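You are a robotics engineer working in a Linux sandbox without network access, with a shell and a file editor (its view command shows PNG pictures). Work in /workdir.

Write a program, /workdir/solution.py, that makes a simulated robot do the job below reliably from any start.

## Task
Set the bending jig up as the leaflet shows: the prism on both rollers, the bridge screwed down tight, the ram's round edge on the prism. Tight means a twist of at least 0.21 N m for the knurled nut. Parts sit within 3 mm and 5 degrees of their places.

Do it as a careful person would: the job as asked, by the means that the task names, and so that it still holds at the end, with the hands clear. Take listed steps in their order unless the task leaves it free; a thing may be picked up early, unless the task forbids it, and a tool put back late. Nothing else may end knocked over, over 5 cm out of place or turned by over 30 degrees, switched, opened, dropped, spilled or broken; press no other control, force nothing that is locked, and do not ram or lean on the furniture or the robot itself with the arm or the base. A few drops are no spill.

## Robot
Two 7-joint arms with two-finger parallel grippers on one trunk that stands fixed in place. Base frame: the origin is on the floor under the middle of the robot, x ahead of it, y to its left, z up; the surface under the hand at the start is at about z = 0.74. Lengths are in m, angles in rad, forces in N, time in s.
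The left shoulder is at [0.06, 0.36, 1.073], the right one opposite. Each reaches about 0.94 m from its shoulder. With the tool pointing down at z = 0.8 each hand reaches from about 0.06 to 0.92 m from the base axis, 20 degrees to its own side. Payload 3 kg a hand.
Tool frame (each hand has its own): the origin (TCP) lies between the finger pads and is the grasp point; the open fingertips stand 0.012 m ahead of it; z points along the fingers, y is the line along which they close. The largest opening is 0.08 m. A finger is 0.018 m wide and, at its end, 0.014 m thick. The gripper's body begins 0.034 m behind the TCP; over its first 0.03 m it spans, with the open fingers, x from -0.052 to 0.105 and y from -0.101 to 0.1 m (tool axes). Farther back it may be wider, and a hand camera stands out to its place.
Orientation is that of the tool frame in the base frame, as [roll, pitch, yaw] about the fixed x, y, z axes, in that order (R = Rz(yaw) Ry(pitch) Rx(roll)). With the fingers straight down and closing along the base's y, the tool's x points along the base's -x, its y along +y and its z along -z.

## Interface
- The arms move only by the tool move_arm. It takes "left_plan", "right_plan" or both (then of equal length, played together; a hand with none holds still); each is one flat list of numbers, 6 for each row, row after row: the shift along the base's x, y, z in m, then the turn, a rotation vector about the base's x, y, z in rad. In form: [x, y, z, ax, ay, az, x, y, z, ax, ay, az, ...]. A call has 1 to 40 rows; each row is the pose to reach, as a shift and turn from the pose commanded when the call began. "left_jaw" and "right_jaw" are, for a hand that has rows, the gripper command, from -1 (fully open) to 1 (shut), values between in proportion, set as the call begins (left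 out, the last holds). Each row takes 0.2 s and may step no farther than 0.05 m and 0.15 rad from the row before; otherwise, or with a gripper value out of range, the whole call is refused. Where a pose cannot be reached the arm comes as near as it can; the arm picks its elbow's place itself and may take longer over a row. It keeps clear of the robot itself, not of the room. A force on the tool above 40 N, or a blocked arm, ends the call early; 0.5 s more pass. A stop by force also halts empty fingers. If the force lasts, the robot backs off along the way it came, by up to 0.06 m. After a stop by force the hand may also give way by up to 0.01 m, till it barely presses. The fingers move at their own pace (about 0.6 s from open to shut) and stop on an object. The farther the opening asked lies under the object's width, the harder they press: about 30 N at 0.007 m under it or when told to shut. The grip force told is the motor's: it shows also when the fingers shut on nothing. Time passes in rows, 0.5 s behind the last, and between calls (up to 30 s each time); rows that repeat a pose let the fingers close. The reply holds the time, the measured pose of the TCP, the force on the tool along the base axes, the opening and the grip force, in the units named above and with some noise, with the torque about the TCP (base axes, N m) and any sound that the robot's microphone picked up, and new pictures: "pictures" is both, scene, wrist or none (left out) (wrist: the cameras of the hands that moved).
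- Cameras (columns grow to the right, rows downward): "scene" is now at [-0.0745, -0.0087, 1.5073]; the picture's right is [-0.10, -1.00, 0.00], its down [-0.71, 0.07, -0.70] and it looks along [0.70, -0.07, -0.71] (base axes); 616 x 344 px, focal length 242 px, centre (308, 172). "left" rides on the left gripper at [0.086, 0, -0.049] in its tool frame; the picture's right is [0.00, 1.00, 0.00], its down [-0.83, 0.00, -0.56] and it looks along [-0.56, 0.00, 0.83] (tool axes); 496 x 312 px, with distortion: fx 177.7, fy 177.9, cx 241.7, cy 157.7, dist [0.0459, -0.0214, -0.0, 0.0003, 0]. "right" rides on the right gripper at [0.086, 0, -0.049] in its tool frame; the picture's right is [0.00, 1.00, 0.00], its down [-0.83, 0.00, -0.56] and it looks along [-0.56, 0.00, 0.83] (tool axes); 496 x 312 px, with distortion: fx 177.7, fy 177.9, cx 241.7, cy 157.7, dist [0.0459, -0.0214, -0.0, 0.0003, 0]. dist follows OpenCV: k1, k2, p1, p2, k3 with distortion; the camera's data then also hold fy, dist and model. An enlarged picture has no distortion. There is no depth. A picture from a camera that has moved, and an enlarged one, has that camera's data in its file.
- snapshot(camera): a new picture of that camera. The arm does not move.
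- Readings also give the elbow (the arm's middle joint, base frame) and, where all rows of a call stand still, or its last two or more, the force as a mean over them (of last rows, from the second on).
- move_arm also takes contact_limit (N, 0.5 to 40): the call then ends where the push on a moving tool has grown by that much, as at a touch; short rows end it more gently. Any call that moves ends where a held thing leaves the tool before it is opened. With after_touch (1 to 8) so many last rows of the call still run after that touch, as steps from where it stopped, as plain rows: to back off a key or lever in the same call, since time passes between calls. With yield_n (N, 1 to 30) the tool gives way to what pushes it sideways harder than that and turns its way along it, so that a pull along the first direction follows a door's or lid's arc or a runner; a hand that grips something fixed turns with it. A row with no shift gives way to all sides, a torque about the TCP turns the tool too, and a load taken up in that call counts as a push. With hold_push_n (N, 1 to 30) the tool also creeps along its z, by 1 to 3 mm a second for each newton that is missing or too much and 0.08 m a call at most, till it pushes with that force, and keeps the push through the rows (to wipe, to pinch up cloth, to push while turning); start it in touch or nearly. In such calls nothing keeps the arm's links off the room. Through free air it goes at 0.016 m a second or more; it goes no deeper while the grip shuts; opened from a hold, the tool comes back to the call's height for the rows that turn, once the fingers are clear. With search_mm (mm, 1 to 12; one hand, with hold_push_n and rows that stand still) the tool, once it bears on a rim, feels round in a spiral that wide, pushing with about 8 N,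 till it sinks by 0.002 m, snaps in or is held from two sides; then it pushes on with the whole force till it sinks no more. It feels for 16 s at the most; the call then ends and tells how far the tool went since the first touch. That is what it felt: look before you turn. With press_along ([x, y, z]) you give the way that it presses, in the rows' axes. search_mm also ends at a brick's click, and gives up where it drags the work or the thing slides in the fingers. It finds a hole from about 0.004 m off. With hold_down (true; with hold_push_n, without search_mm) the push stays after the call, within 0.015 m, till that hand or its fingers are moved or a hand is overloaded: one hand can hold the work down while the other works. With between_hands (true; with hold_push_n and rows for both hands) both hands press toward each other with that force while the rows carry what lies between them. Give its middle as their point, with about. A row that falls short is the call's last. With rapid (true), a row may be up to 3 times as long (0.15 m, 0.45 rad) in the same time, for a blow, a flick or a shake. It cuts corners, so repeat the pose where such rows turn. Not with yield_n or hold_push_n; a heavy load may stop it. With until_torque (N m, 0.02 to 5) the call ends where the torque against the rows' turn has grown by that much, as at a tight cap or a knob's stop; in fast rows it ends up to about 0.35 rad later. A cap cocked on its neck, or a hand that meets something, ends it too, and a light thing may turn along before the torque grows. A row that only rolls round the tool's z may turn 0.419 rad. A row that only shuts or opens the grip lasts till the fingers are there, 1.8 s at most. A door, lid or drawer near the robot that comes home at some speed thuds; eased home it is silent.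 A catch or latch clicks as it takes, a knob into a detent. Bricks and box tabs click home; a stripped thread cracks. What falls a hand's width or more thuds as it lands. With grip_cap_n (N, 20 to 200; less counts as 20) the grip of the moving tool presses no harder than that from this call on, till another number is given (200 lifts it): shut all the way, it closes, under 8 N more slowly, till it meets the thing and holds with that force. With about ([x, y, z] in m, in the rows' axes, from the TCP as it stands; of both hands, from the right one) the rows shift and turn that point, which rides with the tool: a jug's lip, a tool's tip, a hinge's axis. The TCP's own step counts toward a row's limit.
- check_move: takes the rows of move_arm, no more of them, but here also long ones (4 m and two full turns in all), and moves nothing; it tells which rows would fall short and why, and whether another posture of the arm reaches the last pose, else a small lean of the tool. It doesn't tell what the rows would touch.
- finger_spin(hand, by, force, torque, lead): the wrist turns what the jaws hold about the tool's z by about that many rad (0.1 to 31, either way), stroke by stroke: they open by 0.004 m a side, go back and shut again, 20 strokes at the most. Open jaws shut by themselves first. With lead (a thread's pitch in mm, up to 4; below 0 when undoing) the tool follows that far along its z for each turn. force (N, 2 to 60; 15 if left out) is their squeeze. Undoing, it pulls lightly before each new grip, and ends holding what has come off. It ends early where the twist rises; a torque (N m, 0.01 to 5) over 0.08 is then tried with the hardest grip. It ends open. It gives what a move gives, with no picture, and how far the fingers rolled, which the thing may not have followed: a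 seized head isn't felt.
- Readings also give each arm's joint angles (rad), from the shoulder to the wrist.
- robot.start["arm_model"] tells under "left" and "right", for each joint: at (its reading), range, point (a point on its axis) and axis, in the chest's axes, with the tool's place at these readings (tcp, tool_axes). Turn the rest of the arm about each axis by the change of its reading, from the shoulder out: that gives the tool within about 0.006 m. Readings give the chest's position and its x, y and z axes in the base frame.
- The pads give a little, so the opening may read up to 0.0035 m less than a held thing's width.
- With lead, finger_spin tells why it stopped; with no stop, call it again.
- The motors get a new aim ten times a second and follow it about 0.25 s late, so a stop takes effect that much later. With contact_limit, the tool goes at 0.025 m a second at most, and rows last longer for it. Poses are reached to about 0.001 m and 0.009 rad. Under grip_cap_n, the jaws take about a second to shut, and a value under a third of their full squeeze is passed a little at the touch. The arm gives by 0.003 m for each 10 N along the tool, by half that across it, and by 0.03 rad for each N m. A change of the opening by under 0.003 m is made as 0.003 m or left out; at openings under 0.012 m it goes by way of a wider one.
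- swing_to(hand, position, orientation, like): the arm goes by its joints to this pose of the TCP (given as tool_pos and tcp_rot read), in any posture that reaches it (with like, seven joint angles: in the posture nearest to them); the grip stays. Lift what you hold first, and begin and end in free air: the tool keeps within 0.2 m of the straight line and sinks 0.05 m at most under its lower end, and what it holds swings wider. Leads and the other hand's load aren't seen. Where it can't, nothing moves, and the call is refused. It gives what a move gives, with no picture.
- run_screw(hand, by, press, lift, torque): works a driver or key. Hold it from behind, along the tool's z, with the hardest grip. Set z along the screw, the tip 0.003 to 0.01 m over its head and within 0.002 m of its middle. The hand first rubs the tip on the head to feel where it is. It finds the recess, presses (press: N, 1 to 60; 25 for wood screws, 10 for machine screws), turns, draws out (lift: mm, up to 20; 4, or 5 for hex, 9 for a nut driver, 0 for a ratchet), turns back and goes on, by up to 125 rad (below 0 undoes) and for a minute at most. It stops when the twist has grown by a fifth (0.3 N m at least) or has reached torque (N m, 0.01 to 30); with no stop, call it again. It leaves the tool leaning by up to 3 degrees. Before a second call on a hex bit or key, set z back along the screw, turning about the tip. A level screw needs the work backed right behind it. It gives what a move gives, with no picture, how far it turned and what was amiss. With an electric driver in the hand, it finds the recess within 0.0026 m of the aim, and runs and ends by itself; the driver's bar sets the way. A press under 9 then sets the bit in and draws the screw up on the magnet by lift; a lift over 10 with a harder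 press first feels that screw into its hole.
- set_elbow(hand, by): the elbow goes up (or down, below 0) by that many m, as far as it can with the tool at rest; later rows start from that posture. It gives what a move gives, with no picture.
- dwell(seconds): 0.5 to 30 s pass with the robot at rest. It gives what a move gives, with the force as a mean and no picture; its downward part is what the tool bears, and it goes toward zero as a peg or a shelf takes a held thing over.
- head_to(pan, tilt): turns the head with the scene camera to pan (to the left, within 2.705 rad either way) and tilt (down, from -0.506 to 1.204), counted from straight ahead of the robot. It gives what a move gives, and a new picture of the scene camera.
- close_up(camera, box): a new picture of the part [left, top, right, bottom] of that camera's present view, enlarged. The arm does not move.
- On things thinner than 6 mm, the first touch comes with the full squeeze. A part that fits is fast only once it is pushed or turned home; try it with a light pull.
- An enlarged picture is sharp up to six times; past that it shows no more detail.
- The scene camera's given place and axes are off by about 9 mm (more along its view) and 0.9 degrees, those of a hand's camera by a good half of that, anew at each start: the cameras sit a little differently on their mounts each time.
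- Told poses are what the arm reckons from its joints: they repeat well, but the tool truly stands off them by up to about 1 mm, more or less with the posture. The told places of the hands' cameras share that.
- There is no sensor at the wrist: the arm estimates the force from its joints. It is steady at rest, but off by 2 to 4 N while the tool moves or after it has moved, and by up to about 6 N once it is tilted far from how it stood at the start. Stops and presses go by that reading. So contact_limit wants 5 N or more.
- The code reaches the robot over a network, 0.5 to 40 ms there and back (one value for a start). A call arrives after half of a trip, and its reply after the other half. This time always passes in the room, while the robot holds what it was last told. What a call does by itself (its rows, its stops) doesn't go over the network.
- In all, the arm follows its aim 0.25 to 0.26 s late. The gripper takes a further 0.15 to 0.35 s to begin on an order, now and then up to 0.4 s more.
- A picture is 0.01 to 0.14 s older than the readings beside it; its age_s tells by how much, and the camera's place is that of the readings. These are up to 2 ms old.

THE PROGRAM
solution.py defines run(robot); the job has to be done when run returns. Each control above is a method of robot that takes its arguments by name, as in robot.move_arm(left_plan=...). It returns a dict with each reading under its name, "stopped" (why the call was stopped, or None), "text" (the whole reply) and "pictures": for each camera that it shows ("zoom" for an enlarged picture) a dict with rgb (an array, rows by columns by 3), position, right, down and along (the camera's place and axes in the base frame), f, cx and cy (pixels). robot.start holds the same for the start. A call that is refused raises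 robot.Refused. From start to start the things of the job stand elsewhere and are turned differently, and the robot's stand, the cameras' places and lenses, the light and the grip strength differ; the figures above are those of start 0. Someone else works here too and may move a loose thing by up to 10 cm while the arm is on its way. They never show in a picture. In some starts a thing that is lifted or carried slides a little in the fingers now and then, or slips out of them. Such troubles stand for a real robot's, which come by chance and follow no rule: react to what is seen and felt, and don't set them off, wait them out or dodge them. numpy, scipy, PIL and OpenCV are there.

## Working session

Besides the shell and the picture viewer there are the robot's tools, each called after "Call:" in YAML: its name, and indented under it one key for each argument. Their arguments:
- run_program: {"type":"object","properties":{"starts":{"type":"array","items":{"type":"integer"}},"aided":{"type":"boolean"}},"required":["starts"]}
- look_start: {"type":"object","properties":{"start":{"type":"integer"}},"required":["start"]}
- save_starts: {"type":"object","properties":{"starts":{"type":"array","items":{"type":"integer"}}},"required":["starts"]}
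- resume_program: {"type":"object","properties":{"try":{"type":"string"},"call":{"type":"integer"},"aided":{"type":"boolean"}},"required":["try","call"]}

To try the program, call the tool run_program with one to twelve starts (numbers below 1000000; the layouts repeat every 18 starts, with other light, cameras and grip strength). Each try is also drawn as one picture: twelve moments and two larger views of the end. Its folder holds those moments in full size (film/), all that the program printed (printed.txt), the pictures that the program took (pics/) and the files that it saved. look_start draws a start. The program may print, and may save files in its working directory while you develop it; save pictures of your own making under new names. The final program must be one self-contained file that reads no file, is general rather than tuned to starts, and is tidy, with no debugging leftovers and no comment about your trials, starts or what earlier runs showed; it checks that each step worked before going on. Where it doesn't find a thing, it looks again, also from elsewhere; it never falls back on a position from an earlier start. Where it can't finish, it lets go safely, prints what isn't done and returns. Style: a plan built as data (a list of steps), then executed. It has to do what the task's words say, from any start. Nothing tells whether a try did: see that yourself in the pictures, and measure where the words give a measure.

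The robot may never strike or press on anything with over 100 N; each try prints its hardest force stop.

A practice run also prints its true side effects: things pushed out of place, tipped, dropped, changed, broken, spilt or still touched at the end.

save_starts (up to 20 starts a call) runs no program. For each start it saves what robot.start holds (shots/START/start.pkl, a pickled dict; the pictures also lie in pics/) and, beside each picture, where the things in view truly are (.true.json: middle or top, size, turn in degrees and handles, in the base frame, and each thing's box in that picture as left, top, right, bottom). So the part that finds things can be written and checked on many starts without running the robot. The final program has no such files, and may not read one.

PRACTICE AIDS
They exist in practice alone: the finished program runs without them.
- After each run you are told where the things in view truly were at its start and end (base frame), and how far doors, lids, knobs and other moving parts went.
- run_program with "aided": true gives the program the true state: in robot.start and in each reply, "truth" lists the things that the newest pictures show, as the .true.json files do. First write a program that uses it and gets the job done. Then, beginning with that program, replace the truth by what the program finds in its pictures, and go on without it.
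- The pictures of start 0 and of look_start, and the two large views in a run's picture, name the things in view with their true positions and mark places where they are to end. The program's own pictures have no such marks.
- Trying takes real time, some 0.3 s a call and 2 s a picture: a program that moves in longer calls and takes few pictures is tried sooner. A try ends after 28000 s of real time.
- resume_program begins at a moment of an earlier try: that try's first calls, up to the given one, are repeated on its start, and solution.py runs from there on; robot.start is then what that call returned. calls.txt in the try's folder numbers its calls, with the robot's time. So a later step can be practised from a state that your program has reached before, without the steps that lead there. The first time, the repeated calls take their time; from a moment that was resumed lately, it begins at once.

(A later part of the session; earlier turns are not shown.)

```bash
cd /workdir; cat src/d_arm.py src/e_choose.py
```

```text
# ---------------------------------------------------------------- the arm's links

UPRIGHT = np.array([0, 0, 0.4, 0, 0, 0, 0])  # the elbow is highest where the upper arm isn't rolled


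class Chain:
    """An arm's joints, from the model that the robot tells."""

    def __init__(self, start, hand):
        model = start["arm_model"][hand]
        chest = frame(start["chest position"], np.transpose(start["chest axes"]))
        self.at = np.array(model["at"], float)
        self.low, self.high = np.transpose(model["range"])
        self.axes = unit(np.array(model["axis"], float)) @ chest[:3, :3].T
        self.points = apply(chest, model["point"])
        self.tool = chest @ frame(model["tcp"], Rotation.from_matrix(np.transpose(model["tool_axes"])).as_matrix())
        self.shoulder = self.points[1]
        elbow, wrist, flange = self.points[3], self.points[5], apply(self.tool, -0.207 * Z)
        back = self.axes[4] * np.sign(self.axes[4] @ (elbow - wrist))
        balls = [(3, elbow, 0.085), (5, flange, 0.055), (5, wrist, 0.055), (5, apply(self.tool, -0.24 * Z), 0.05)]
        balls += [(4, wrist + s * back, 0.065) for s in (0.17, 0.24, 0.31)]
        balls += [(4, wrist + s * back + k * self.axes[5], 0.05) for s in (0, 0.08) for k in (-0.07, 0.07)]
        self.links, self.centres, self.radii = (np.array(v) for v in zip(*balls))
        self.side = 1 if hand == "left" else -1
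        self.sideways = max(0.7, (self.side * self.centres[:, 1] + self.radii).max() + 0.04)

    def moves(self, q):
        """How each link has moved from the model's posture."""
        moves, T = [], np.eye(4)
        for axis, point, angle in zip(self.axes, self.points, q - self.at):
            R = rot(axis * angle)
            T = T @ frame(point - R @ point, R)
            moves.append(T)
        return np.array(moves)

    def pose(self, q):
        return self.moves(q)[-1] @ self.tool

    def balls(self, q):
        moves = self.moves(q)[self.links]
        return np.einsum("nij,nj->ni", moves[:, :3, :3], self.centres) + moves[:, :3, 3]

    def slack(self, q):
        return np.minimum(q - self.low, self.high - q)

    def solve(self, q, goal, rounds=12, ease=0.0):
        """The joints nearest to q for a pose of the tool, or None; `ease` draws them off their stops, elbow up."""
        q = np.array(q, float)
        for i in range(rounds):
            moves = self.moves(q)
            T = moves[-1] @ self.tool
            error = np.r_[goal[:3, 3] - T[:3, 3], 0.3 * cv2.Rodrigues(goal[:3, :3] @ T[:3, :3].T)[0].ravel()]
            easing = ease > 0 and i < rounds - 8
            if np.linalg.norm(error) < 2e-4 and not easing:
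                return q
            axes = np.einsum("nij,nj->ni", moves[:, :3, :3], self.axes)
            points = np.einsum("nij,nj->ni", moves[:, :3, :3], self.points) + moves[:, :3, 3]
            J = np.hstack([np.cross(axes, T[:3, 3] - points), 0.3 * axes]).T
            drift = ease * easing * (np.exp(2 * (self.low - q)) - np.exp(2 * (q - self.high)) - UPRIGHT * q)
            for _ in range(2):
                step = drift + J.T @ np.linalg.solve(J @ J.T + 1e-4 * np.eye(6), error - J @ drift)
                stuck = (self.slack(q) < 1e-6) & (self.slack(q + step) < 0)
                if not stuck.any():
                    break
                J[:, stuck] = 0
            q = np.clip(q + step / max(1, np.abs(step).max() / 0.4), self.low, self.high)
        return None

    def follow(self, q, poses):
        """The joints along a row of poses, or None where the arm can't keep to it."""
        path = []
        for pose in poses:
            last, q = q, self.solve(q, pose)
            if q is None or np.abs(q - last).max() > 0.6:
                return None
            path.append(q)
        return path

    def eased(self, q, pose):
        """Joints with the elbow up and far from their stops, or None, and their pose: the given one, in free air."""
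        pose = raised(pose, max(pose[2, 3], LEVEL + 0.22))
        return self.solve(np.r_[q[0] + q[2], 0, 0, q[3:]], pose, rounds=60, ease=0.5), pose

    def span(self, poses):
        """How far from the shoulder the wrist has to be, at the least."""
        way = poses[..., :3, 3] - self.shoulder
        along = (way * poses[..., :3, 2]).sum(axis=-1)
        return np.hypot(along - 0.207, np.linalg.norm(np.cross(way, poses[..., :3, 2]), axis=-1) - 0.088)


# ---------------------------------------------------------------- keeping clear

class Room:
    """The table's top and the things that are known on it."""

    def __init__(self):
        self.area, self.things, self.jig = RANGE, [], None
        self.balks = []  # poses of the tool that something unknown has kept it from

    def loose(self, kind):
        return [t for t in self.things if t.kind == kind and t.seat is None]

    def besides(self, thing):
        return [t for t in self.things if t is not thing]

    def taken(self, thing, skip=None):
        """Whether another of its kind is already known to lie there."""
        return any(t.kind == thing.kind and np.linalg.norm(t.middle - thing.middle) < 0.015 for t in self.besides(skip))

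    def seated(self, kind):
        return [t for t in self.things if t.kind == kind and t.seat is not None]

    def swap(self, thing, new):
        self.things[self.things.index(thing)] = new
        return new

    def clearance(self, tool, parts, skip=(), most=0.02):
        """How near the parts that ride with the tool come to the table and the things."""
        for part in parts:
            pose = tool @ part.pose
            tips, (low, high) = apply(pose, part.shape.vertices), part.shape.bounds
            most = min(most, tips[:, 2].min() - LEVEL)
            for thing in self.things:
                T, berth = inv(pose) @ thing.pose, 0.005 * (thing.kind == "leaflet")
                hull, reach = apply(T, thing.shape.hull), most + berth
                if thing in skip or (hull.min(axis=0) > high + reach).any() or (hull.max(axis=0) < low - reach).any():
                    continue
                points = apply(T, thing.shape.skin)
                points = points[((points > low - reach) & (points < high + reach)).all(axis=1)]
                if len(points):
                    most = min(most, part.shape.distance(points).min() - berth, thing.distance(tips).min() - berth)
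                if most < 0:
                    return most
        return most

    def admits(self, chain, q):
        """Whether the arm's links keep off the table, the things, the room's side and the other hand at rest."""
        centres, radii = chain.balls(q), chain.radii + 0.01
        out, up = chain.side * centres[:, 1], centres[:, 2] - LEVEL
        if (up < radii).any() or (out + radii > chain.sideways).any() or (out - radii < -0.36).any():
            return False
        return all((thing.distance(centres) > radii).all() for thing in self.things)

    def follow(self, chain, q, poses):
        """The joints at the end of a row of poses, or None where the arm can't keep to it with room to spare."""
        path = chain.follow(q, poses)
        fine = path and all(chain.slack(p).min() > 0.03 and p[3] > 0.62 and self.admits(chain, p) for p in path)
        return path[-1] if fine else None


def glide(A, B, extra_turns):
    """Poses from A to B that turn about the vertical the short way round, and by some full turns more."""
    (yaw, lean), (yaw_b, lean_b) = yaw_and_lean(A), yaw_and_lean(B)
    by = (yaw_b - yaw + np.pi) % (2 * np.pi) - np.pi + 2 * np.pi * extra_turns
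    n = int(max(apart(A, B)[0] / 0.04, np.hypot(by, 1.2 * np.linalg.norm(lean_b - lean)) / 0.125)) + 1
    return [tool_pose(A[:3, 3] + s * (B[:3, 3] - A[:3, 3]), yaw + s * by, lean + s * (lean_b - lean))
            for s in np.arange(1, n + 1) / n]


def route(room, chain, q, start, goal, parts):
    """A way up, across and down that keeps clear, with the joints at its end; None if there is none."""
    def clear(poses, margin):
        return all(room.clearance(T, parts, most=margin) >= margin for T in poses)

    def high(poses):
        return all(apply(T @ p.pose, p.shape.vertices)[:, 2].min() > LEVEL + 0.05 for T in poses for p in parts)

    lower, upper = sorted((start[2, 3], goal[2, 3]))
    levels = [z for z in LEVEL + np.array([0.1, 0.15, 0.2, 0.25, 0.31]) if z > lower + 0.01]
    for z in sorted(levels + [lower, upper], key=lambda z: (z < upper, abs(z - upper))):
        A, B = raised(start, z), raised(goal, z)
        up, descent = (line(start, A) if z != start[2, 3] else []), (line(B, goal, 0.02) if z != goal[2, 3] else [])
        if not (high([A, B]) and clear([A, B], 0.01)):
            continue
        if not clear(descent, 0.002):
            return None
        top = room.follow(chain, q, up) if up else q
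        if top is None:
            continue
        for inward in (0, 0.12):
            for turns in sorted((0, -1, 1), key=lambda k: len(glide(A, B, k)))[:2]:
                across = glide(A, B, turns)
                bulge = inward * np.sin(np.linspace(0, np.pi, len(across) + 1)[1:])
                across = [shift(-b) @ T for b, T in zip(bulge, across)]
                across = [T for P, Q in zip([A] + across, across) for T in line(P, Q, 0.048)]
                end = room.follow(chain, top, across + descent)
                if end is not None and high(across) and clear(across, 0.01):
                    return up + across + descent, end
    return None


# ---------------------------------------------------------------- driving an arm

class Trouble(Exception):
    """A step didn't come out as meant."""


class Arm:
    def __init__(self, robot, hand, room):
        self.robot, self.hand, self.room = robot, hand, room
        self.chain, self.camera = Chain(robot.start, hand), Camera(robot, hand)
        self.side = self.chain.side
        self.body = Thing("hand", body_shape(self.side), np.eye(4))
        self.rest = tool_pose((0.42, 0.5 * self.side, LEVEL + 0.28))
        self.home = self.chain.eased(self.chain.at, self.rest)
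        self.bias, self.jig, self.load, self.width = np.zeros(3), None, None, 0.0
        self.note(robot.start)
        self.aim = self.reading

    def note(self, reply):
        told = {key[len(self.hand) + 1:]: value for key, value in reply.items() if key.startswith(self.hand)}
        self.reading = frame(told["tool_pos"], Rotation.from_euler("xyz", told["tcp_rot"]).as_matrix())
        self.q, self.gap, self.stop = np.array(told["joint angles"]), told["finger_gap"], reply["stopped"]
        self.force, self.torque = np.array(told["wrist_force"]), np.array(told["torque"])

    @property
    def pose(self):
        return frame(self.bias) @ self.reading

    @property
    def wanted(self):
        return frame(self.bias) @ self.aim

    @property
    def holds(self):
        return self.gap > self.width - 0.006

    def parts(self, gap, load=None):
        """What rides with the tool, in its frame."""
        return [self.body, Thing("fingers", finger_shape(round(gap, 4)), np.eye(4))] + [load] * (load is not None)

    def move(self, poses, gap=None, **options):
        """Plays the poses as rows; tells whether the last one was reached."""
        poses = [frame(-self.bias) @ T for T in poses]
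        if gap is not None:
            options[self.hand + "_jaw"] = float(np.clip(1 - gap / 0.04, -1, 1))
        if apart(self.aim, poses[0])[0] > 0.045 or apart(self.aim, poses[0])[1] > 0.14:
            poses = line(self.aim, poses[0])[:-1] + poses
        for i in range(0, len(poses), 40):
            start, some = self.aim, poses[i:i + 40]
            rows = np.array([np.r_[T[:3, 3] - start[:3, 3], rotvec(T[:3, :3] @ start[:3, :3].T)] for T in some])
            for last, row in zip(rows[:, 3:], rows[1:, 3:]):
                if last @ row < -4:
                    row -= 2 * np.pi * unit(row)
            self.note(self.robot.move_arm(**{self.hand + "_plan": np.ravel(rows).tolist()}, **options))
            self.aim = some[-1]
            if self.stop and "on the row's line" in self.stop:
                way = unit(self.aim[:3, 3] - start[:3, 3])
                self.aim = frame(way * (way @ (self.reading - self.aim)[:3, 3])) @ self.aim
            distance, angle = apart(self.aim, self.reading)
            if distance > 0.0025 or angle > 0.025 or (self.stop and "measured one" in self.stop):
                self.aim = self.reading
            if self.stop or distance > 0.006 or angle > 0.06:
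                return False
        return True

    def go(self, goal, step=0.02, seen=None, **options):
        """Goes straight to the goal; told where the tool was seen to be, it makes up for that too."""
        goal = goal if seen is None else goal @ inv(seen) @ self.wanted
        return self.move(line(self.wanted, goal, step), **options)

    def jaws(self, gap):
        """Opens or shuts the fingers, and waits for them."""
        self.move([self.wanted], gap)

    def travel(self, goal, gap=None):
        """Goes up, across and down to the goal, with what the hand holds."""
        for posture in (None, self.chain.eased(self.q, self.pose), self.home):
            if posture:
                self.relax(*posture)
            way = route(self.room, self.chain, self.q, self.pose, goal, self.parts(max(self.gap, gap or 0), self.load))
            if way:
                if not self.move(way[0] + [goal], gap):
                    raise Trouble(f"the {self.hand} arm stopped on its way ({self.stop})")
                return
        raise Trouble(f"the {self.hand} arm has no clear way")

    def relax(self, q, pose):
        """Lifts the tool into free air, and swings the arm to an easier posture."""
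        if self.move(line(self.pose, raised(self.pose, pose[2, 3])), contact_limit=15) and q is not None:
            angles = Rotation.from_matrix(pose[:3, :3]).as_euler("xyz")
            with contextlib.suppress(self.robot.Refused):
                self.note(self.robot.set_elbow(hand=self.hand, by=0.3))
            with contextlib.suppress(self.robot.Refused):
                self.note(self.robot.swing_to(hand=self.hand, position=pose[:3, 3].tolist(),
                                              orientation=angles.tolist(), like=q.tolist()))
            self.aim = self.reading

    def park(self):
        if apart(self.pose, self.rest)[0] > 0.02:
            self.travel(self.rest)

    def look(self, points=None):
        """A picture of the hand's camera, which also tells the tool's place more truly than the readings do."""
        view = self.camera.take(points, self.pose @ CAMERA)
        tool = view.told @ inv(CAMERA)
        view.hand = [Thing("fingers", shape, tool) for shape in (finger_shape(round(self.gap, 4)), PALM)]
        self.bias += (0.5 if self.bias.any() else 1) * (tool[:3, 3] - self.pose[:3, 3])
        view.tool, view.closer = tool, self.look
        return view


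# ---------------------------------------------------------------- choosing grips

HOVER, LONGEST = 0.07, 0.712


class Grip(NamedTuple):
    arm: Arm
    part: Thing
    pose: np.ndarray  # of the tool, in the part's frame
    width: float
    opening: float = 0.0
    goal: np.ndarray = None  # the part's pose when it is let go
    bears: bool = False  # whether shut fingers press on the part's top

    @property
    def grasp(self):
        return self.part.pose @ self.pose


@lru_cache
def grip_poses(kind, rough):
    """Poses of the tool in a part's frame, with their costs and the part's widths; rough ones only serve to move it."""
    handling, poses, costs, widths = HANDLING[kind], [], [], []
    sits = list(itertools.product((0, -8, 8) if rough else (0,), (0, 0.002, 0.004)))
    backs = [turn(X, deg(roll)) @ shift(z=-handling.back - more) for roll, more in sits]
    for (point, axis, width), sign in itertools.product(handling.holds + handling.makeshifts * rough, (1, -1)):
        z = unit(np.cross(axis, Y)) if abs(axis @ Y) < 0.9 else -Z
        approaches = frame(point, np.column_stack([np.cross(sign * axis, z), sign * axis, z])) @ spins(Y, 5)
        poses.append(products(approaches, backs))
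        off_middle = 600 * np.linalg.norm(point - SHAPES[kind].middle)
        costs += [off_middle + abs(roll) + 3000 * more for roll, more in sits] * len(approaches)
        widths += [width] * len(poses[-1])
    return np.vstack(poses), np.array(costs), np.array(widths)


def pinches(grip):
    """Whether both pads come down far enough beside the part to take it."""
    x, y, z = apply(inv(grip.pose), grip.part.shape.skin).T
    y = y[(np.abs(x) < 0.0075) & (z < 0.0095) & (z > -0.0055)]
    return len(y) > 0 and min(y.max(), -y.min()) > 0.44 * grip.width


def awkwardness(arm, poses, steepest=53):
    """A cost for each of some poses of the tool: its lean in degrees, with more for a long reach or a far turn."""
    lean = np.degrees(np.arccos(np.clip(-poses[:, 2, 2], -1, 1)))
    span, way = arm.chain.span(poses), poses[:, :3, 3] - arm.chain.shoulder
    outward = (unit(way[:, :2]) * poses[:, :2, 0]).sum(axis=1)
    cost = lean * (1 if steepest < 60 else 0.2) + 400 * np.maximum(span - 0.67, 0) + 8 * (1 + outward)
    return np.where((lean < steepest) & (span < LONGEST), cost - 30 * arm.side * way[:, 1], np.inf)


def placing_costs(arm, load, goals):
    """The ram is taken lying, and so is stood upright with the hand about level."""
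    return awkwardness(arm, goals @ inv(load.pose), 112 if load.kind == "ram" and goals[0, 2, 2] > 0.99 else 53)


def placings(arm, load, width, goals, skip=(), least=0.001):
    """Each (cost, number) of a goal at which the hand has room to let go of its load, the cheapest first."""
    costs = placing_costs(arm, load, goals)
    for k in np.argsort(costs)[:16]:
        if np.isfinite(costs[k]):
            room = arm.room.clearance(goals[k] @ inv(load.pose), arm.parts(width + 0.008), skip, 0.004)
            if room > least:
                yield costs[k] + 3000 * (0.004 - room), k


def arrives(arm, q, start, end, rise, parts):
    """The joints with which the arm gets from a pose of the tool to over another and down to it, or None."""
    over = shift(z=rise) @ end
    for posture, pose in ((q, start), arm.chain.eased(q, start)):
        way = posture is not None and route(arm.room, arm.chain, posture, pose, over, parts)
        there = arm.room.follow(arm.chain, way[1], line(over, end, 0.02)) if way else None
        if there is not None:
            return there
    return None


def open_above(grip):
    """Whether the open hand can come straight down on the part."""
    poses, hand = line(shift(z=HOVER) @ grip.grasp, grip.grasp, 0.012), grip.arm.parts(grip.opening)
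    return all(grip.arm.room.clearance(T, hand, most=0.002) > 0.0008 for T in poses)


def workable(grip, rise):
    """Whether the arm can come down on the part, and then bring it to its goal."""
    arm, over = grip.arm, shift(z=HOVER) @ grip.grasp
    q = arrives(arm, arm.q, arm.pose, grip.grasp, HOVER, arm.parts(grip.opening)) if open_above(grip) else None
    q = None if q is None else arm.chain.solve(q, over)
    if q is None:
        return False
    things, arm.room.things = arm.room.things, arm.room.besides(grip.part)
    q = arrives(arm, q, over, grip.goal @ grip.pose, rise, arm.parts(grip.width, grip.part.at(inv(grip.pose))))
    arm.room.things = things
    return q is not None


def choose_grip(arms, parts, goals, rise, rough=False):
    """The best way to take one of the parts and bring it to one of the goals, or None."""
    options, order = [], itertools.count()
    for arm, part in itertools.product(arms, parts):
        poses, costs, widths = grip_poses(part.kind, rough)
        grasps = part.pose @ poses
        lowest = grasps[:, 2, 3] + 0.012 * grasps[:, 2, 2] - np.abs(grasps[:, 2, 0]) * 0.0088
        lowest -= np.abs(grasps[:, 2, 1]) * (widths / 2 + 0.019)
        lifts = np.maximum(LEVEL + 0.0014 - lowest, 0)
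        grasps[:, 2, 3] += lifts
        poses = inv(part.pose) @ grasps
        astray = np.minimum(np.linalg.norm(grasps[:, :3, :3] - arm.pose[:3, :3], axis=(1, 2)), 1)
        hovering = np.linalg.norm(arm.pose[:3, 3] - part.middle) < 2 * HOVER
        costs = costs + awkwardness(arm, grasps) + 3000 * lifts + (20 * astray if hovering else 25)
        for balk in arm.room.balks:
            off = grasps - balk
            costs += 80 * np.maximum(1 - np.linalg.norm(off * (1, 1, 1, 40), axis=(1, 2)), 0)
        for k in np.flatnonzero(np.isfinite(costs) & (lifts < (0.009 if rough and part.kind == "nut" else 0.0005))):
            least = placing_costs(arm, part.at(inv(poses[k])), goals).min()
            if np.isfinite(least):
                options.append((costs[k] + least, next(order), costs[k], Grip(arm, part, poses[k], widths[k])))
    heapq.heapify(options)
    patience = 60
    while options and patience:
        _, _, cost, grip = heapq.heappop(options)
        if grip.goal is not None:
            if workable(grip, rise):
                return grip
            patience -= 1
        elif pinches(grip):
            arm = grip.arm
            room, opening = max(((arm.room.clearance(grip.grasp, arm.parts(opening), most=0.004), opening)
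                                 for opening in grip.width + np.array([0.02, 0.01])), key=lambda o: o[0] + 0.1 * o[1])
            cost += 3000 * (0.004 - room) + 500 * (grip.width + 0.02 - opening)
            ends = placings(arm, grip.part.at(inv(grip.pose)), grip.width, goals, [grip.part])
            for more, k in itertools.islice(ends, 2 * int(room > 0.0012)):
                heapq.heappush(options, (cost + more, next(order), cost, grip._replace(opening=opening, goal=goals[k])))
    return None


def free_spot(room, part):
    """A point of the table that is free and near at hand."""
    low, high = np.maximum(room.area[0] + 0.1, (0.42, -0.34)), np.minimum(room.area[1] - 0.1, (0.64, 0.34))
    spots = corners(np.arange(low[0], high[0], 0.02), np.arange(low[1], high[1], 0.02), (LEVEL,))
    space = np.min([thing.distance(spots + 0.01 * Z) for thing in room.besides(part)], axis=0)
    return spots[np.argmax(np.minimum(space, 0.13) - 0.1 * np.linalg.norm(spots - part.middle, axis=1))]


def free_poses(room, part):
    """Poses of a part on a free spot; an overturned nut is given a quarter turn."""
    yaws, lie = np.arange(0, 360, 15), LIES[part.kind][0].pose
    if part.kind == "ram":
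        yaws = np.arange(90, 271, 15)
    elif part.kind == "nut" and part.pose[2, 2] < 0.9:
        lie = lying("nut", 103 if part.pose[2, 2] < -0.5 else 18)  # so far over that it falls the rest of the way
    lies = frame(free_spot(room, part)) @ np.array([turn(Z, deg(yaw)) for yaw in yaws]) @ lie
    return products(lies, HANDLING[part.kind].alike if lie[2, 2] < 0.99 or part.kind == "roller" else [np.eye(4)])


def as_held(arm):
    """Poses of a hand's load on a free spot, however it lies, for which the fingers point straight down."""
    depth = max(apply(arm.load.pose, arm.load.shape.vertices)[:, 2].max(), 0.0135)
    spot = free_spot(arm.room, arm.load.at(arm.pose @ arm.load.pose))
    return frame(spot + depth * Z) @ spins(Z, 15) @ DOWN @ arm.load.pose


def slides(arms, part):
    """Shifts along the table that bring a part, past all else, nearer and into the open; the best first."""
    room, options = arms[0].room, []

    def cramp(point):
        reach = min(np.linalg.norm((point - arm.chain.shoulder)[:2]) for arm in arms)
        tall = [thing.kind in ("jig", "leaflet") for thing in room.besides(part)]
        space = np.array([thing.distance(point[None])[0] for thing in room.besides(part)])
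        return 2 * max(reach - 0.76, 0) + np.maximum(np.where(tall, 0.11, 0.06) - space, 0).sum()

    for angle in deg(np.arange(0, 360, 15)):
        for length in np.arange(0.01, 0.2, 0.01):
            way = length * rot(angle * Z)[:, 0]
            if room.clearance(frame(way + 0.007 * Z), [part], [part], 0.006) < min(0.005, length / 8):
                break
            gain = cramp(part.middle) - cramp(part.middle + way) - 0.15 * length
            options += [(gain, way)] if gain > 0.005 and length > 0.025 else []
    return [way for _, way in sorted(options, key=lambda option: -option[0])]


def choose_push(arms, part, points, ways):
    """A way to set the lowest edge of the shut fingers on one of the points and move it one of the ways, or None."""
    room, options, starts = arms[0].room, [], []
    for point in points:
        poses = np.array([tool_pose(point, yaw, pitch * Y) @ shift(0.0088 * np.sign(pitch), 0, -0.012)
                          for yaw in deg(np.arange(0, 360, 15)) for pitch in deg(np.arange(-40, 41, 5))])
        off_middle = 300 * np.linalg.norm((point - part.middle)[:2])
        options += [(cost + off_middle, arm, pose) for arm in arms for cost, pose in zip(awkwardness(arm, poses), poses)]
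    for cost, arm, pose in sorted(options, key=lambda option: option[0]):
        grip, hand = Grip(arm, part, inv(part.pose) @ pose, 0.0), arm.parts(0)
        if len(starts) > 8 or not ways or not np.isfinite(cost):
            break
        if room.clearance(pose, hand, [part], 0.004) > 0.003 and open_above(grip):
            q = arrives(arm, arm.q, arm.pose, pose, HOVER, hand)
            starts += [(grip, q)] * (q is not None)
    for way, (grip, q) in itertools.product(ways, starts):
        poses = line(grip.grasp, frame(way) @ grip.grasp, 0.015)
        if all(room.clearance(T, grip.arm.parts(0), [part], 0.004) > 0.003 for T in poses):
            if room.follow(grip.arm.chain, q, poses) is not None:
                return grip._replace(goal=frame(way) @ part.pose)
    return None


def choose_slide(arms, part):
    """A way to bear on a part's top and draw it to a better place, or None."""
    skin = apply(part.pose, part.shape.skin)
    tops = [np.r_[point[:2], skin[np.linalg.norm((skin - point)[:, :2], axis=1) < 0.016, 2].max() + 0.002]
            for point in apply(part.pose, HANDLING[part.kind].presses)]
    grip = choose_push(arms, part, tops, slides(arms, part) if part.bottom < LEVEL + 0.003 else [])
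    return grip and grip._replace(bears=True)


def choose_shove(arms, part):
    """A way to push a roller along the channel between the board's ribs till its end stands out, or None."""
    for board in arms[0].room.loose("board"):
        x, y, _ = apply(inv(board.pose), part.middle)
        inside = part.kind == "roller" and abs(x) < 0.062 and abs(y - CHANNEL_Y) < 0.019
        for side in sorted((-1, 1), key=lambda side: -side * x) * int(inside):
            start = apply(board.pose, (x - 0.05 * side, CHANNEL_Y, 0.0112))
            if grip := choose_push(arms, part, [start], [(0.075 * side - x) * board.pose[:3, 0]]):
                return grip
    return None


def choose_nudge(arms, part):
    """A way to push a part from the side toward where it has room, so that it falls if it's on edge; or None."""
    room, skin = arms[0].room, apply(part.pose, part.shape.skin)
    spot, low, top = free_spot(room, part), part.bottom, skin[:, 2].max()

    def cramp(way):
        space = min(thing.distance(skin + 0.03 * way).min() for thing in room.besides(part))
        return 0.3 * np.linalg.norm(part.middle + 0.03 * way - spot) - min(space, 0.05)

    across = unit(part.pose[:3, :3] @ THIN[part.kind] * (1, 1, 0)) if on_edge(part) else X
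    for way in sorted(spins(Z, 180 if on_edge(part) else 30)[:, :3, :3] @ across, key=cramp)[:4 * (not part.aloft)]:
        back = ((part.middle - skin) @ way).max() + 0.02
        start = np.r_[(part.middle - back * way)[:2], max(top - 0.011, low + 0.003)]
        if grip := choose_push(arms, part, [start], [0.05 * way + 0.009 * on_edge(part) * Z]):
            return grip
    return None
```

```bash
cd /workdir; cat src/f_look.py src/b_models.py
```

```text
# ---------------------------------------------------------------- knowing where things are

COUNTS = {"jig": 1, "leaflet": 1, "board": 1, "holder": 1, "prism": 1, "bridge": 1, "ram": 1, "nut": 2, "roller": 2}
SMALL = ("ram", "nut", "roller")
SURE = dict.fromkeys(COUNTS, 1.15) | {"leaflet": 0.85}
STEADY, ANY_WAY = (0.003, 0.003, 0.001, 0.01, 0.01, 0.08), (0.005, 0.005, 0.007, 0.25, 0.25, 0.2)
ASTRAY = np.array([0.0025, 0.0025, 0.0015, 0.005, 0.005, 0.01])  # how far an arm's reckoning changes with its posture


def viewpoint(arm, point, yaw, z):
    """A pose of the tool at a height, from which its camera looks at a point."""
    for pitch in deg([0, 10, 20]):
        tool = tool_pose((0, 0, 0), yaw, -pitch * Y)
        way, eye = (tool @ CAMERA)[:3, 2:].T
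        tool = frame(point - eye - way * (point[2] - z - eye[2]) / way[2]) @ tool
        if arm.chain.span(tool) < 0.7:
            break
    return tool


def misfit(thing, pose):
    """The distance and the angle between a part and a pose, leaving aside turns that don't change it."""
    return np.linalg.norm(thing.middle - thing.at(pose).middle), apart(aligned(thing.kind, thing.pose, pose), pose)[1]


class Lookout:
    """Keeps the room's things in step with what the cameras show."""

    def __init__(self, robot):
        self.room, self.scene = Room(), Camera(robot, "scene")
        self.arms = [Arm(robot, hand, self.room) for hand in HANDS]
        self.phantoms = {kind: [] for kind in COUNTS}  # places where a closer look showed no such thing

    def use(self, arm):
        """Leaves the table to one arm, with the jig where that arm reckons it to stand."""
        for other in self.arms:
            if other is not arm:
                other.park()
        if arm is not None and arm.jig is not None:
            self.room.jig.pose = arm.jig

    def goes_to(self, arm, pose):
        """Takes an open hand to a pose, if it has a way there."""
        way = route(self.room, arm.chain, arm.q, arm.pose, pose, arm.parts(0.08))
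        if way:
            self.use(arm)
            arm.travel(pose, 0.08)
        return bool(way)

    def views_from(self, arm, poses):
        return (arm.look() for pose in poses if self.goes_to(arm, pose))

    def overview(self):
        self.use(None)
        return self.scene.take(corners((0.36, 1.0), (-0.5, 0.5), (LEVEL,)))

    def other_views(self):
        yield self.scene.take()
        for arm in self.arms:
            stops = ((0.4, 0.35, 0), (0.6, 0.35, 0), (0.62, 0.18, -50), (0.6, 0.05, 30), (0.4, 0.05, 0))
            yield from self.views_from(arm, [tool_pose((x, arm.side * y, LEVEL + 0.24), deg(arm.side * yaw))
                                             for x, y, yaw in stops])

    def missing(self, kinds):
        return [kind for kind in kinds if sum(t.kind == kind for t in self.room.things) < COUNTS[kind]]

    def survey(self, kinds):
        """Finds the things of some kinds anew: from above, and then from elsewhere."""
        first, room = self.overview(), self.room
        before = [t for t in room.things if t.kind in kinds and t.seat is None and not t.aloft]
        room.things, room.area = [t for t in room.things if t not in before], table_top(first)
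        for view in itertools.chain([first], self.other_views()):
            for kind in self.missing(kinds):
                for thing in self.sightings(view, kind, [t for t in before if t.kind == kind]):
                    room.things += [thing] * (not room.taken(thing))
                    if not self.missing([kind]):
                        break
            if not self.missing(kinds):
                break

    def sightings(self, view, kind, guesses):
        """The things of a kind that a view shows, the likeliest first; small ones have to show enlarged too."""
        for merit, thing in search(view, kind, self.room.things, self.room.area, guesses):
            if kind in SMALL and merit > SURE[kind] - 0.25:
                alike = [guess for guess in guesses if np.linalg.norm(guess.middle - thing.middle) < 0.02]
                closer, area = view.closer(thing.surroundings), around(thing.middle, 0.06)
                found = search(closer, kind, self.room.things, area, alike + [thing])
                merit, thing = next(m for m in found + [(0, thing)] if np.linalg.norm(m[1].middle - thing.middle) < 0.03)
            misled = sum(np.linalg.norm(phantom - thing.middle) < 0.02 for phantom in self.phantoms[kind])
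            if merit > SURE[kind] + 0.3 * misled:
                yield thing

    def find_things(self):
        """Finds the jig, learns from it how the three cameras sit, and then finds all the rest."""
        room, views = self.room, []
        self.survey(["jig", "leaflet"])
        if not room.loose("jig"):
            raise Trouble("the jig isn't in sight")
        jig = room.jig = room.loose("jig")[0]
        jig.pose = jig.pose @ turn(Z, np.pi * (jig.pose[0, 1] < 0))
        for arm in self.arms:
            arm.jig, arm.camera.mount.pose = None, np.eye(4)
            poses = [viewpoint(arm, jig.place + 0.03 * Z, deg(yaw - 20 * arm.side), LEVEL + 0.21)
                     for yaw in (0, -50, 50)]
            seen = list(self.views_from(arm, poses))
            if len(seen) < 2 or np.median(calibrate(seen, jig, room.besides(jig))) < 0.5:
                raise Trouble(f"the {arm.hand} camera doesn't show the jig well")
            arm.jig, views = jig.pose, views + seen
        calibrate([self.overview()], jig, [])
        self.survey(list(COUNTS)[1:])
        self.adjust(views)

    def adjust(self, views, skip=None):
        """Fits the things on the table to the views that show them from near by."""
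        for thing in self.room.besides(skip):
            near = [view for view in views if view.inside(view.project(thing.hull)).mean() > 0.45
                    and thing.distance(view.pose[None, :3, 3]) < 0.33]
            seen, others = thing.at(thing.pose), self.room.besides(thing)
            if not near or thing.aloft or thing.kind in ("jig", "leaflet"):
                continue
            if max(refine(seen, near, others, ON_TABLE, 3)) > 0.7:
                thing.pose = seen.pose
            elif thing.kind in ("board", "holder", "prism", "bridge"):
                for merit, seen in search(near[0], thing.kind, others, around(thing.middle, 0.2))[:1]:
                    thing.pose = seen.pose if merit > SURE[thing.kind] + 0.2 else thing.pose

    def locate(self, arm, part):
        """Finds a part anew near where it was, and fits the things round it; one that doesn't show is forgotten."""
        view, others, found = arm.look(), self.room.besides(part), [part]
        if not part.aloft:
            self.adjust([view], part)
            found = [thing for merit, thing in search(view, part.kind, others, around(part.middle, 0.15), [part])
                     if merit > SURE[part.kind] - 0.15 and not self.room.taken(thing, part)]
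        if not found:
            self.phantoms[part.kind] += [part.middle] * (not part.views)
            raise Trouble(f"the {part.kind} isn't where it was")
        seen = min(found, key=lambda thing: np.linalg.norm(thing.middle - part.middle))
        part.views *= bool(np.linalg.norm(seen.middle - part.middle) < 0.008)
        view = arm.look(seen.surroundings)
        closer = search(view, "nut", others, around(seen.middle, 0.03)) if part.kind == "nut" else []
        levels = [t for _, t in settle(seen, view.pose[:3, 3], others) if abs(t.bottom - seen.bottom) > 0.002]
        guesses = [seen] if part.aloft else [thing for _, thing in closer[:1]] + [seen] + levels
        if not self.measure(part, view, guesses):
            self.room.things = others if part.aloft else self.room.things
            raise Trouble(f"the {part.kind} doesn't show well")

    def study(self, part):
        """Looks at a part from two sides; tells whether a hand got to see it."""
        for arm in sorted(self.arms, key=lambda arm: np.linalg.norm(arm.chain.shoulder - part.middle)):
            ahead, sides = heading(part.middle - arm.chain.shoulder), []
            for yaw, z in itertools.product(deg([-30, 30, 0, -60, 60]), (0.15, 0.19, 0.23)):
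                pose = viewpoint(arm, part.middle, ahead + yaw, LEVEL + z)
                eye = (pose @ CAMERA)[:3, 3]
                hidden = np.any([thing.hides(eye, part.hull) for thing in self.room.besides(part)], axis=0)
                if yaw not in sides and hidden.mean() < 0.55 and self.goes_to(arm, pose):
                    self.locate(arm, part)
                    sides.append(yaw)
                if len(sides) == 2:
                    return True
        return bool(part.views)

    def measure(self, part, view, guesses):
        """Fits a part to a close view and to the last ones, as it lay or else any way; tells whether it's there."""
        others, fits = self.room.besides(part), []
        series = [(0, part.views[-2:] + [view])] + [(0.05, [view])] * bool(part.views)
        freedoms = (0, STEADY, 3), (0.08, ANY_WAY, 8)
        for (doubt, spread, starts), (alone, views), guess in itertools.product(freedoms, series, guesses):
            seen = part.at(guess.pose)
            support = refine(seen, views, others, spread, starts, widths=CLOSE)
            sunk, way = max(LEVEL - seen.bottom, 0), view.pose[:3, 3] - seen.middle
            if min(support) > 0.5:
                fits.append((np.mean(support) - doubt - alone - 25 * sunk, frame(way * sunk / way[2]) @ seen.pose, views))
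            if min(support) > (0.92 if part.kind == "nut" else 0.85) or max(support) < 0.2:
                break
        if fits:
            _, pose, part.views = max(fits, key=lambda found: found[0])
            part.pose = aligned(part.kind, pose, part.pose)
        return bool(fits)

    def measure_load(self, arm, view):
        """Fits what a hand holds to a view of its camera: as it was held, or else slid and swung ever farther."""
        pinch, fits = view.tool @ shift(z=0.005), []
        tries = (0.003, 0.15, 1, CLOSE[3:]), (0.003, 0.15, 4, CLOSE), (0.008, 0.45, 12, CLOSE), (0.012, 1.2, 40, CLOSE)
        for n, (slide, swing, starts, widths) in enumerate(tries):
            seen, spread = arm.load.at(view.tool @ arm.load.pose), (slide, 0.0005, slide, 0.02, swing, 0.02)
            support = refine(seen, [view], self.room.things, spread, starts, pinch, widths, least=0)[0]
            fits.append((support - 0.03 * n, seen.pose))
            if max(merit for merit, _ in fits) > (0.8 if n else 0.88):
                break
        merit, pose = max(fits, key=lambda found: found[0])
        if merit < 0.55:
            raise Trouble(f"the {arm.load.kind} doesn't show in the {arm.hand} hand")
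        arm.load.pose = inv(view.tool) @ pose

    def measure_jig(self, arm, views, skip=None):
        """Fits the jig to views of a hand's camera, with the help of the bridge and the nuts that are on it."""
        jig, about, fits = self.room.jig, arm.jig @ shift(z=0.06), []
        marks = [thing for thing in self.room.seated("bridge") + self.room.seated("nut") if thing is not skip]
        others = self.room.things + ([arm.load.at(views[0].tool @ arm.load.pose)] if arm.load else [])
        for doubt, scale, starts, widths in ((0, 1, 4, CLOSE), (0.05, 3, 24, WIDE[:2] + CLOSE[1:])):
            jig.pose = arm.jig
            support = np.mean(refine(jig, views, others, scale * ASTRAY, starts, about, widths, marks, 0))
            fits.append((support - doubt, jig.pose))
            if support > 0.7:
                break
        support, jig.pose = max(fits, key=lambda found: found[0])
        if support < 0.4:
            raise Trouble("the jig doesn't show where it stood")
        if arm.load and arm.load.kind == "nut":  # the bridge has some play on the posts
            refine(jig, views, others, ASTRAY / 5, 1, about, CLOSE[2:])

    def follow_jig(self, before):
        """Takes over, for both arms, how the jig is seen to have moved along the table."""
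        change = inv(before) @ self.room.jig.pose
        for arm in self.arms:
            arm.jig = arm.jig @ shift(*change[:2, 3]) @ turn(Z, heading(change[:, 0]))

    def check_jig(self):
        """Looks from above whether the jig has been pushed, with all that sits in it."""
        view, jig, before, fits = self.overview(), self.room.jig, self.arms[-1].jig, []
        marks = [thing for thing in self.room.things if thing.seat is not None]
        found = search(view, "jig", self.room.loose("leaflet"), around(jig.place, 0.25))
        guesses = [(before, 0.3, 0), (before, 1, 0.1)] + [(aligned("jig", t.pose, before), 1, 0.1) for _, t in found[:1]]
        for jig.pose, scale, doubt in guesses:
            spread = scale * np.array([0.01, 0.01, 0, 0, 0, 0.15])
            support = refine(jig, [view], self.room.things, spread, 8, None, WIDE, marks, 0)[0]
            fits.append((support - doubt, jig.pose))
        jig.pose = max(fits, key=lambda found: found[0])[1]
        distance, angle = apart(jig.pose, before)
        if distance > 0.004 or angle > deg(2):
            self.follow_jig(before)
        jig.pose = self.arms[-1].jig

    def inspect(self, arm, part):
        """Looks at a part in the jig; tells whether it lies on its seat, and gives it as it is seen."""
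        views = [arm.look(), arm.look(part.hull)]
        self.measure_jig(arm, views, part)
        self.follow_jig(arm.jig)
        if part.kind == "roller" and (snagged := self.snagged(part, views[1])):
            return False, snagged
        seen, spread = part.at(part.pose), (0.001, 0.001, 0.004, 0.03, 0.03, 0.03)
        support = refine(seen, views, self.room.besides(part), spread, 4, widths=CLOSE)
        distance, angle = misfit(seen, part.pose)
        return max(support) > 0.5 and distance < 0.0028 and angle < deg(5), seen

    def snagged(self, roller, view):
        """The roller with one end on a stop of its saddle, if its ends look like that rather than seated."""
        fits, spread = [], (0.0005, 0.0005, 0.0004, 0.006, 0, 0.01)
        for k in (0, -1, 1):
            pose = roller.pose @ shift(0, 0.0022 * k, 0.0036 * abs(k)) @ turn(X, 0.122 * k)
            ends = Thing("roller", roller_shape(sides=False), pose)
            support = refine(ends, [view], self.room.besides(roller), spread, 6, pose, CLOSE[1:], least=0)[0]
            fits.append((support - 0.1 * abs(k), roller.at(ends.pose) if k else None))
        return max(fits, key=lambda found: found[0])[1]

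    def follow_nut(self, arm, nut):
        """Sees, from the hand that stands round a nut, where its post is and how far down it has come."""
        seen, view = nut.at(nut.pose), arm.look(nut.surroundings)
        if refine(seen, [view], self.room.besides(nut), (0.002, 0.002, 0.003, 0, 0, 0), 6, widths=CLOSE)[0] > 0.6:
            x, y, z = seen.place - nut.place
            nut.jig.pose, nut.seat = shift(x, y) @ nut.jig.pose, shift(z=z) @ nut.seat
        if np.linalg.norm((nut.jig.pose - arm.jig)[:2, 3]) > 0.008:
            raise Trouble("the jig has shifted")


# ---------------------------------------------------------------- the things of the job
# Each lies in its own frame with z up from its underside. The jig's x runs along the prism, its y along the bridge.

POST_Y, SPAN_X, CHANNEL_Y = 0.048, 0.05, -0.035
ROLLER_Z, PRISM_Z, BRIDGE_Z, NUT_Z, RAM_Z, STUD_Z = 0.0348, 0.0445, 0.1043, 0.1223, 0.0845, 0.14
CAMERA = frame((0.086, 0, -0.0485), rot(-0.5975 * Y) @ rot(np.pi / 2 * Z))


def rectangle(x, y, z):
    return [(-x, -y, z), (x, -y, z), (x, y, z), (-x, y, z), (-x, -y, z)]


def jig_shape():
    s = Shape().box((-0.095, 0.095), (-0.065, 0.065), (0, 0.016))
    for k in (-1, 1):
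        post, x = shift(y=k * POST_Y), k * SPAN_X
        s.round([(0.0089, 0.016), (0.0089, BRIDGE_Z)], post, rims=[1])
        s.round([(0.005, BRIDGE_Z), (0.005, 0.1213)], post, rims=[0])
        s.round([(0.004, 0.1213), (0.004, 0.138), (0.003, STUD_Z)], post, rims=[2])
        s.box((x - 0.004, x + 0.004), (-0.024, 0.024), (0.016, 0.034))
        for j in (-1, 1):
            s.box((x - 0.011, x + 0.011), (j * 0.0308, j * 0.034), (0.016, 0.042))
            s.box((x - 0.011, x + 0.011), (j * 0.024, j * 0.0308), (0.016, 0.034))
            for i in (-1, 1):
                s.box((x + i * 0.0056, x + i * 0.011), (j * 0.024, j * 0.0308), (0.034, 0.042))
        for px, py in ((0.072, 0.024), (0.072, -0.024), (0.084, 0)):
            s.round([(0.003, 0.016), (0.003, 0.0527), (0.0012, 0.0543)], shift(k * px, py), rims=[1])
    return s


def board_shape():
    s = Shape().box((-0.07, 0.07), (-0.075, 0.075), (0, 0.0078))
    for y in (CHANNEL_Y - 0.022, CHANNEL_Y + 0.022):
        s.box((-0.055, 0.055), (y - 0.003, y + 0.003), (0.0078, 0.0157))
        for x in (-0.038, -0.022, 0.022, 0.038):
            s.box((x - 0.002, x + 0.002), (y - 0.003, y + 0.003), (0.0157, 0.02), drawn=False)
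    for x in (-0.03, 0.03):
        s.round([(0.003, 0.0078), (0.003, 0.015)], shift(x, 0.045))
    return s


def roller_shape(sides=True):
    profile, at = [(0.0045, -0.03), (0.005, -0.0294), (0.005, 0.0294), (0.0045, 0.03)], shift(z=0.005) @ turn(X, np.pi / 2)
    s = Shape().round(profile, at)
    s.cones *= sides
    return s


def bridge_shape():
    s = Shape().box((-0.016, 0.016), (-0.063, 0.063), (0, 0.018))
    for z in (0, 0.018):
        s.polyline(rectangle(0.008, 0.0226, z)).circle(0.0054, z, shift(y=POST_Y)).circle(0.0054, z, shift(y=-POST_Y))
    return s


def ram_shape():
    nose = [(0.005 * np.cos(a), 0.005 - 0.005 * np.sin(a)) for a in np.linspace(0.2, np.pi / 2, 5)]
    side = [(k * x, z) for x, z in [(0.0068, 0.062), (0.0068, 0.012)] + nose for k in (-1, 1)]
    s = Shape().solid(np.array([(x, y, z) for x, z in side for y in (-0.0218, 0.0218)]))
    return s.round([(0.012, 0.062), (0.012, 0.0743), (0.009, 0.0773)])


def nut_shape():
    s = Shape().round([(0.0138, 0.005), (0.0138, 0.015)]).round([(0.008, 0), (0.008, 0.005)], rims=[0])
    return s.circle(0.0042, 0.015).circle(0.0042, 0)


SHAPES = {
    "jig": jig_shape(),
    "board": board_shape(),
    "holder": Shape().box((-0.025, 0.025), (-0.04, 0.04), (0, 0.028)).polyline(rectangle(0.008, 0.023, 0.028)),
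    "leaflet": Shape().solid(np.vstack([corners((-0.21, 0.21), (-0.094, 0.094), (0,)),
                                        corners((-0.21, 0.21), (0,), (0.265,))])),
    "roller": roller_shape(),
    "prism": Shape().box((-0.08, 0.08), (-0.02, 0.02), (0, 0.04)),
    "bridge": bridge_shape(),
    "nut": nut_shape(),
    "ram": ram_shape(),
}


def body_shape(side):
    """The gripper without its fingers, with the camera and the wrist's plug and lug, in the tool's frame."""
    s = Shape().solid(np.vstack([corners((-0.016, 0.016), (-0.095, 0.095), (-0.034,)),
                                 corners((-0.02, 0.02), (-0.101, 0.101), (-0.04, -0.1))]), False)
    s.box((-0.052, -0.028), (-0.016, 0.016), (-0.081, -0.044), False)
    s.solid(apply(CAMERA, corners((-0.015, 0.015), (-0.014, 0.014), (-0.028, 0.002))), False)
    s.solid(np.vstack([corners((0.025,), (-0.006, 0.006), (-0.104, -0.088)),
                       corners((0.08,), (-0.006, 0.006), (-0.08, -0.064))]), False)
    s.round([(0.032, -0.11), (0.032, -0.09)], drawn=False).round([(0.045, -0.19), (0.045, -0.11)], drawn=False)
    for lug in (turn(Z, 0), turn(Z, -np.pi / 4)):
        s.solid(apply(lug, corners((-0.024, 0.024), (0, side * 0.097), (-0.145, -0.11))), False)
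    return s.box((-0.015, 0.015), (0, -side * 0.104), (-0.128, -0.1), False)


@lru_cache(64)
def finger_shape(gap):
    """Both fingers at an opening; the lines are the dark pads' edges that the hand's camera sees."""
    s, g = Shape(), gap / 2
    for k in (-1, 1):
        inner, root, outer = k * (g + np.array([0.0005, 0.008, 0.0089]))
        s.box((-0.0088, 0.0088), (k * g, k * (g + 0.0142)), (-0.006, 0.012), False)
        s.solid(np.vstack([corners((-0.0088, 0.0088), (root, k * (g + 0.0142)), (-0.006,)),
                           corners((-0.0105, 0.0105), (k * (g + 0.01), k * (g + 0.026)), (-0.023, -0.034))]), False)
        s.polyline([(0.0088, inner, 0.0087), (0.0088, outer, 0.0087), (0.0088, outer, -0.006)])
        s.polyline([(x, y, -0.0061) for x, y in ((0.0088, inner), (0.0088, root), (-0.0088, root), (-0.0088, inner))])
    return s


PALM = Shape().box((-0.016, 0.016), (-0.095, 0.095), (-0.05, -0.034), False)


class Handling(NamedTuple):
    """How a part is held and put in."""
    holds: list  # points between the pads, each with the line along which they close and the part's width there
    makeshifts: list  # more of them, only good for moving it on the table
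    presses: list  # points over which fingertips may bear on it to slide it
    alike: list  # the turns that leave the part as it was
    back: float  # how far the tool's origin stays behind the point that is held
    entry: float  # how high over its seat it is clear of the jig
    release: float = 0.0  # how high over its seat it is let go
    press: float = 0.004  # how much farther the hand goes to feel it bear
    rest: float = 0.0  # how high over its seat it then stays

    @property
    def rise(self):
        return self.entry - self.release + 0.012


def spins(axis, step, through=(0, 0, 0)):
    return np.array([frame(through) @ turn(axis, a) @ inv(frame(through)) for a in deg(np.arange(0, 360, step))])


def products(first, second):
    return (np.asarray(first)[:, None] @ np.asarray(second)[None]).reshape(-1, 4, 4)


HANDLING = {
    "roller": Handling(holds=[((0, 0, 0.005), T[:3, 0], 0.01) for T in spins(Y, 10)[:18]],
                       makeshifts=[((x, 0, 0.005), Y, 0.06) for x in (0, -0.006, 0.006)]
                       + [((0, y, 0.005), T[:3, 0], 0.01) for y in (-0.02, 0.02) for T in spins(Y, 20)[:9]],
                       presses=[(0, 0, 0.005)], alike=products(spins(Z, 180), spins(Y, 10, (0, 0, 0.005))),
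                       back=0.0085, entry=0.013),
    "prism": Handling(holds=[((x, 0, 0.02), Y, 0.04) for x in (-0.031, 0.031)], makeshifts=[((0, 0, 0.02), Y, 0.04)],
                      presses=corners((0, -0.045, 0.045), (0,), (0.02,)), alike=spins(Z, 180),
                      back=0.008, entry=0.016),
    "bridge": Handling(holds=[((0, y, 0.009), X, 0.032) for y in (0, -0.012, 0.012)],
                       makeshifts=[((0, y, 0.009), X, 0.032) for y in (-0.03, 0.03)],
                       presses=corners((0,), (-0.034, 0.034, -0.056, 0.056), (0.009,)), alike=spins(Z, 180),
                       back=0.007, entry=0.041),
    "nut": Handling(holds=[((0, 0, 0.01), T[:3, 0], 0.0276) for T in spins(Z, 15)[:12]], makeshifts=[],
                    presses=[(0, 0, 0.01)], alike=spins(Z, 15),
                    back=0.005, entry=0.0225, release=0.0082, rest=0.0075),
    "ram": Handling(holds=[((0, 0, 0.0608), Y, 0.0436)], makeshifts=[((0, 0, z), Y, 0.0436) for z in (0.025, 0.042)],
                    presses=corners((0,), (0, -0.01, 0.01), (0.033,)), alike=spins(Z, 180),
                    back=0.0035, entry=0.044, release=0.0035, press=0.0),
}


TURNS = {"nut": spins(Z, 1), "roller": products(spins(Z, 180), spins(Y, 1, (0, 0, 0.005)))}
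THIN = {"bridge": Z, "ram": X}


def on_edge(part):
    """Whether a flat part stands on a narrow side."""
    return part.kind in THIN and abs(part.pose[2, :3] @ THIN[part.kind]) < 0.3


def aligned(kind, pose, like):
    """Of the poses in which a thing looks the same, the one that is turned least from another."""
    poses = pose @ TURNS.get(kind, spins(Z, 180))
    return poses[np.argmax((poses[:, :3, :3] * like[:3, :3]).sum(axis=(1, 2)))]
```

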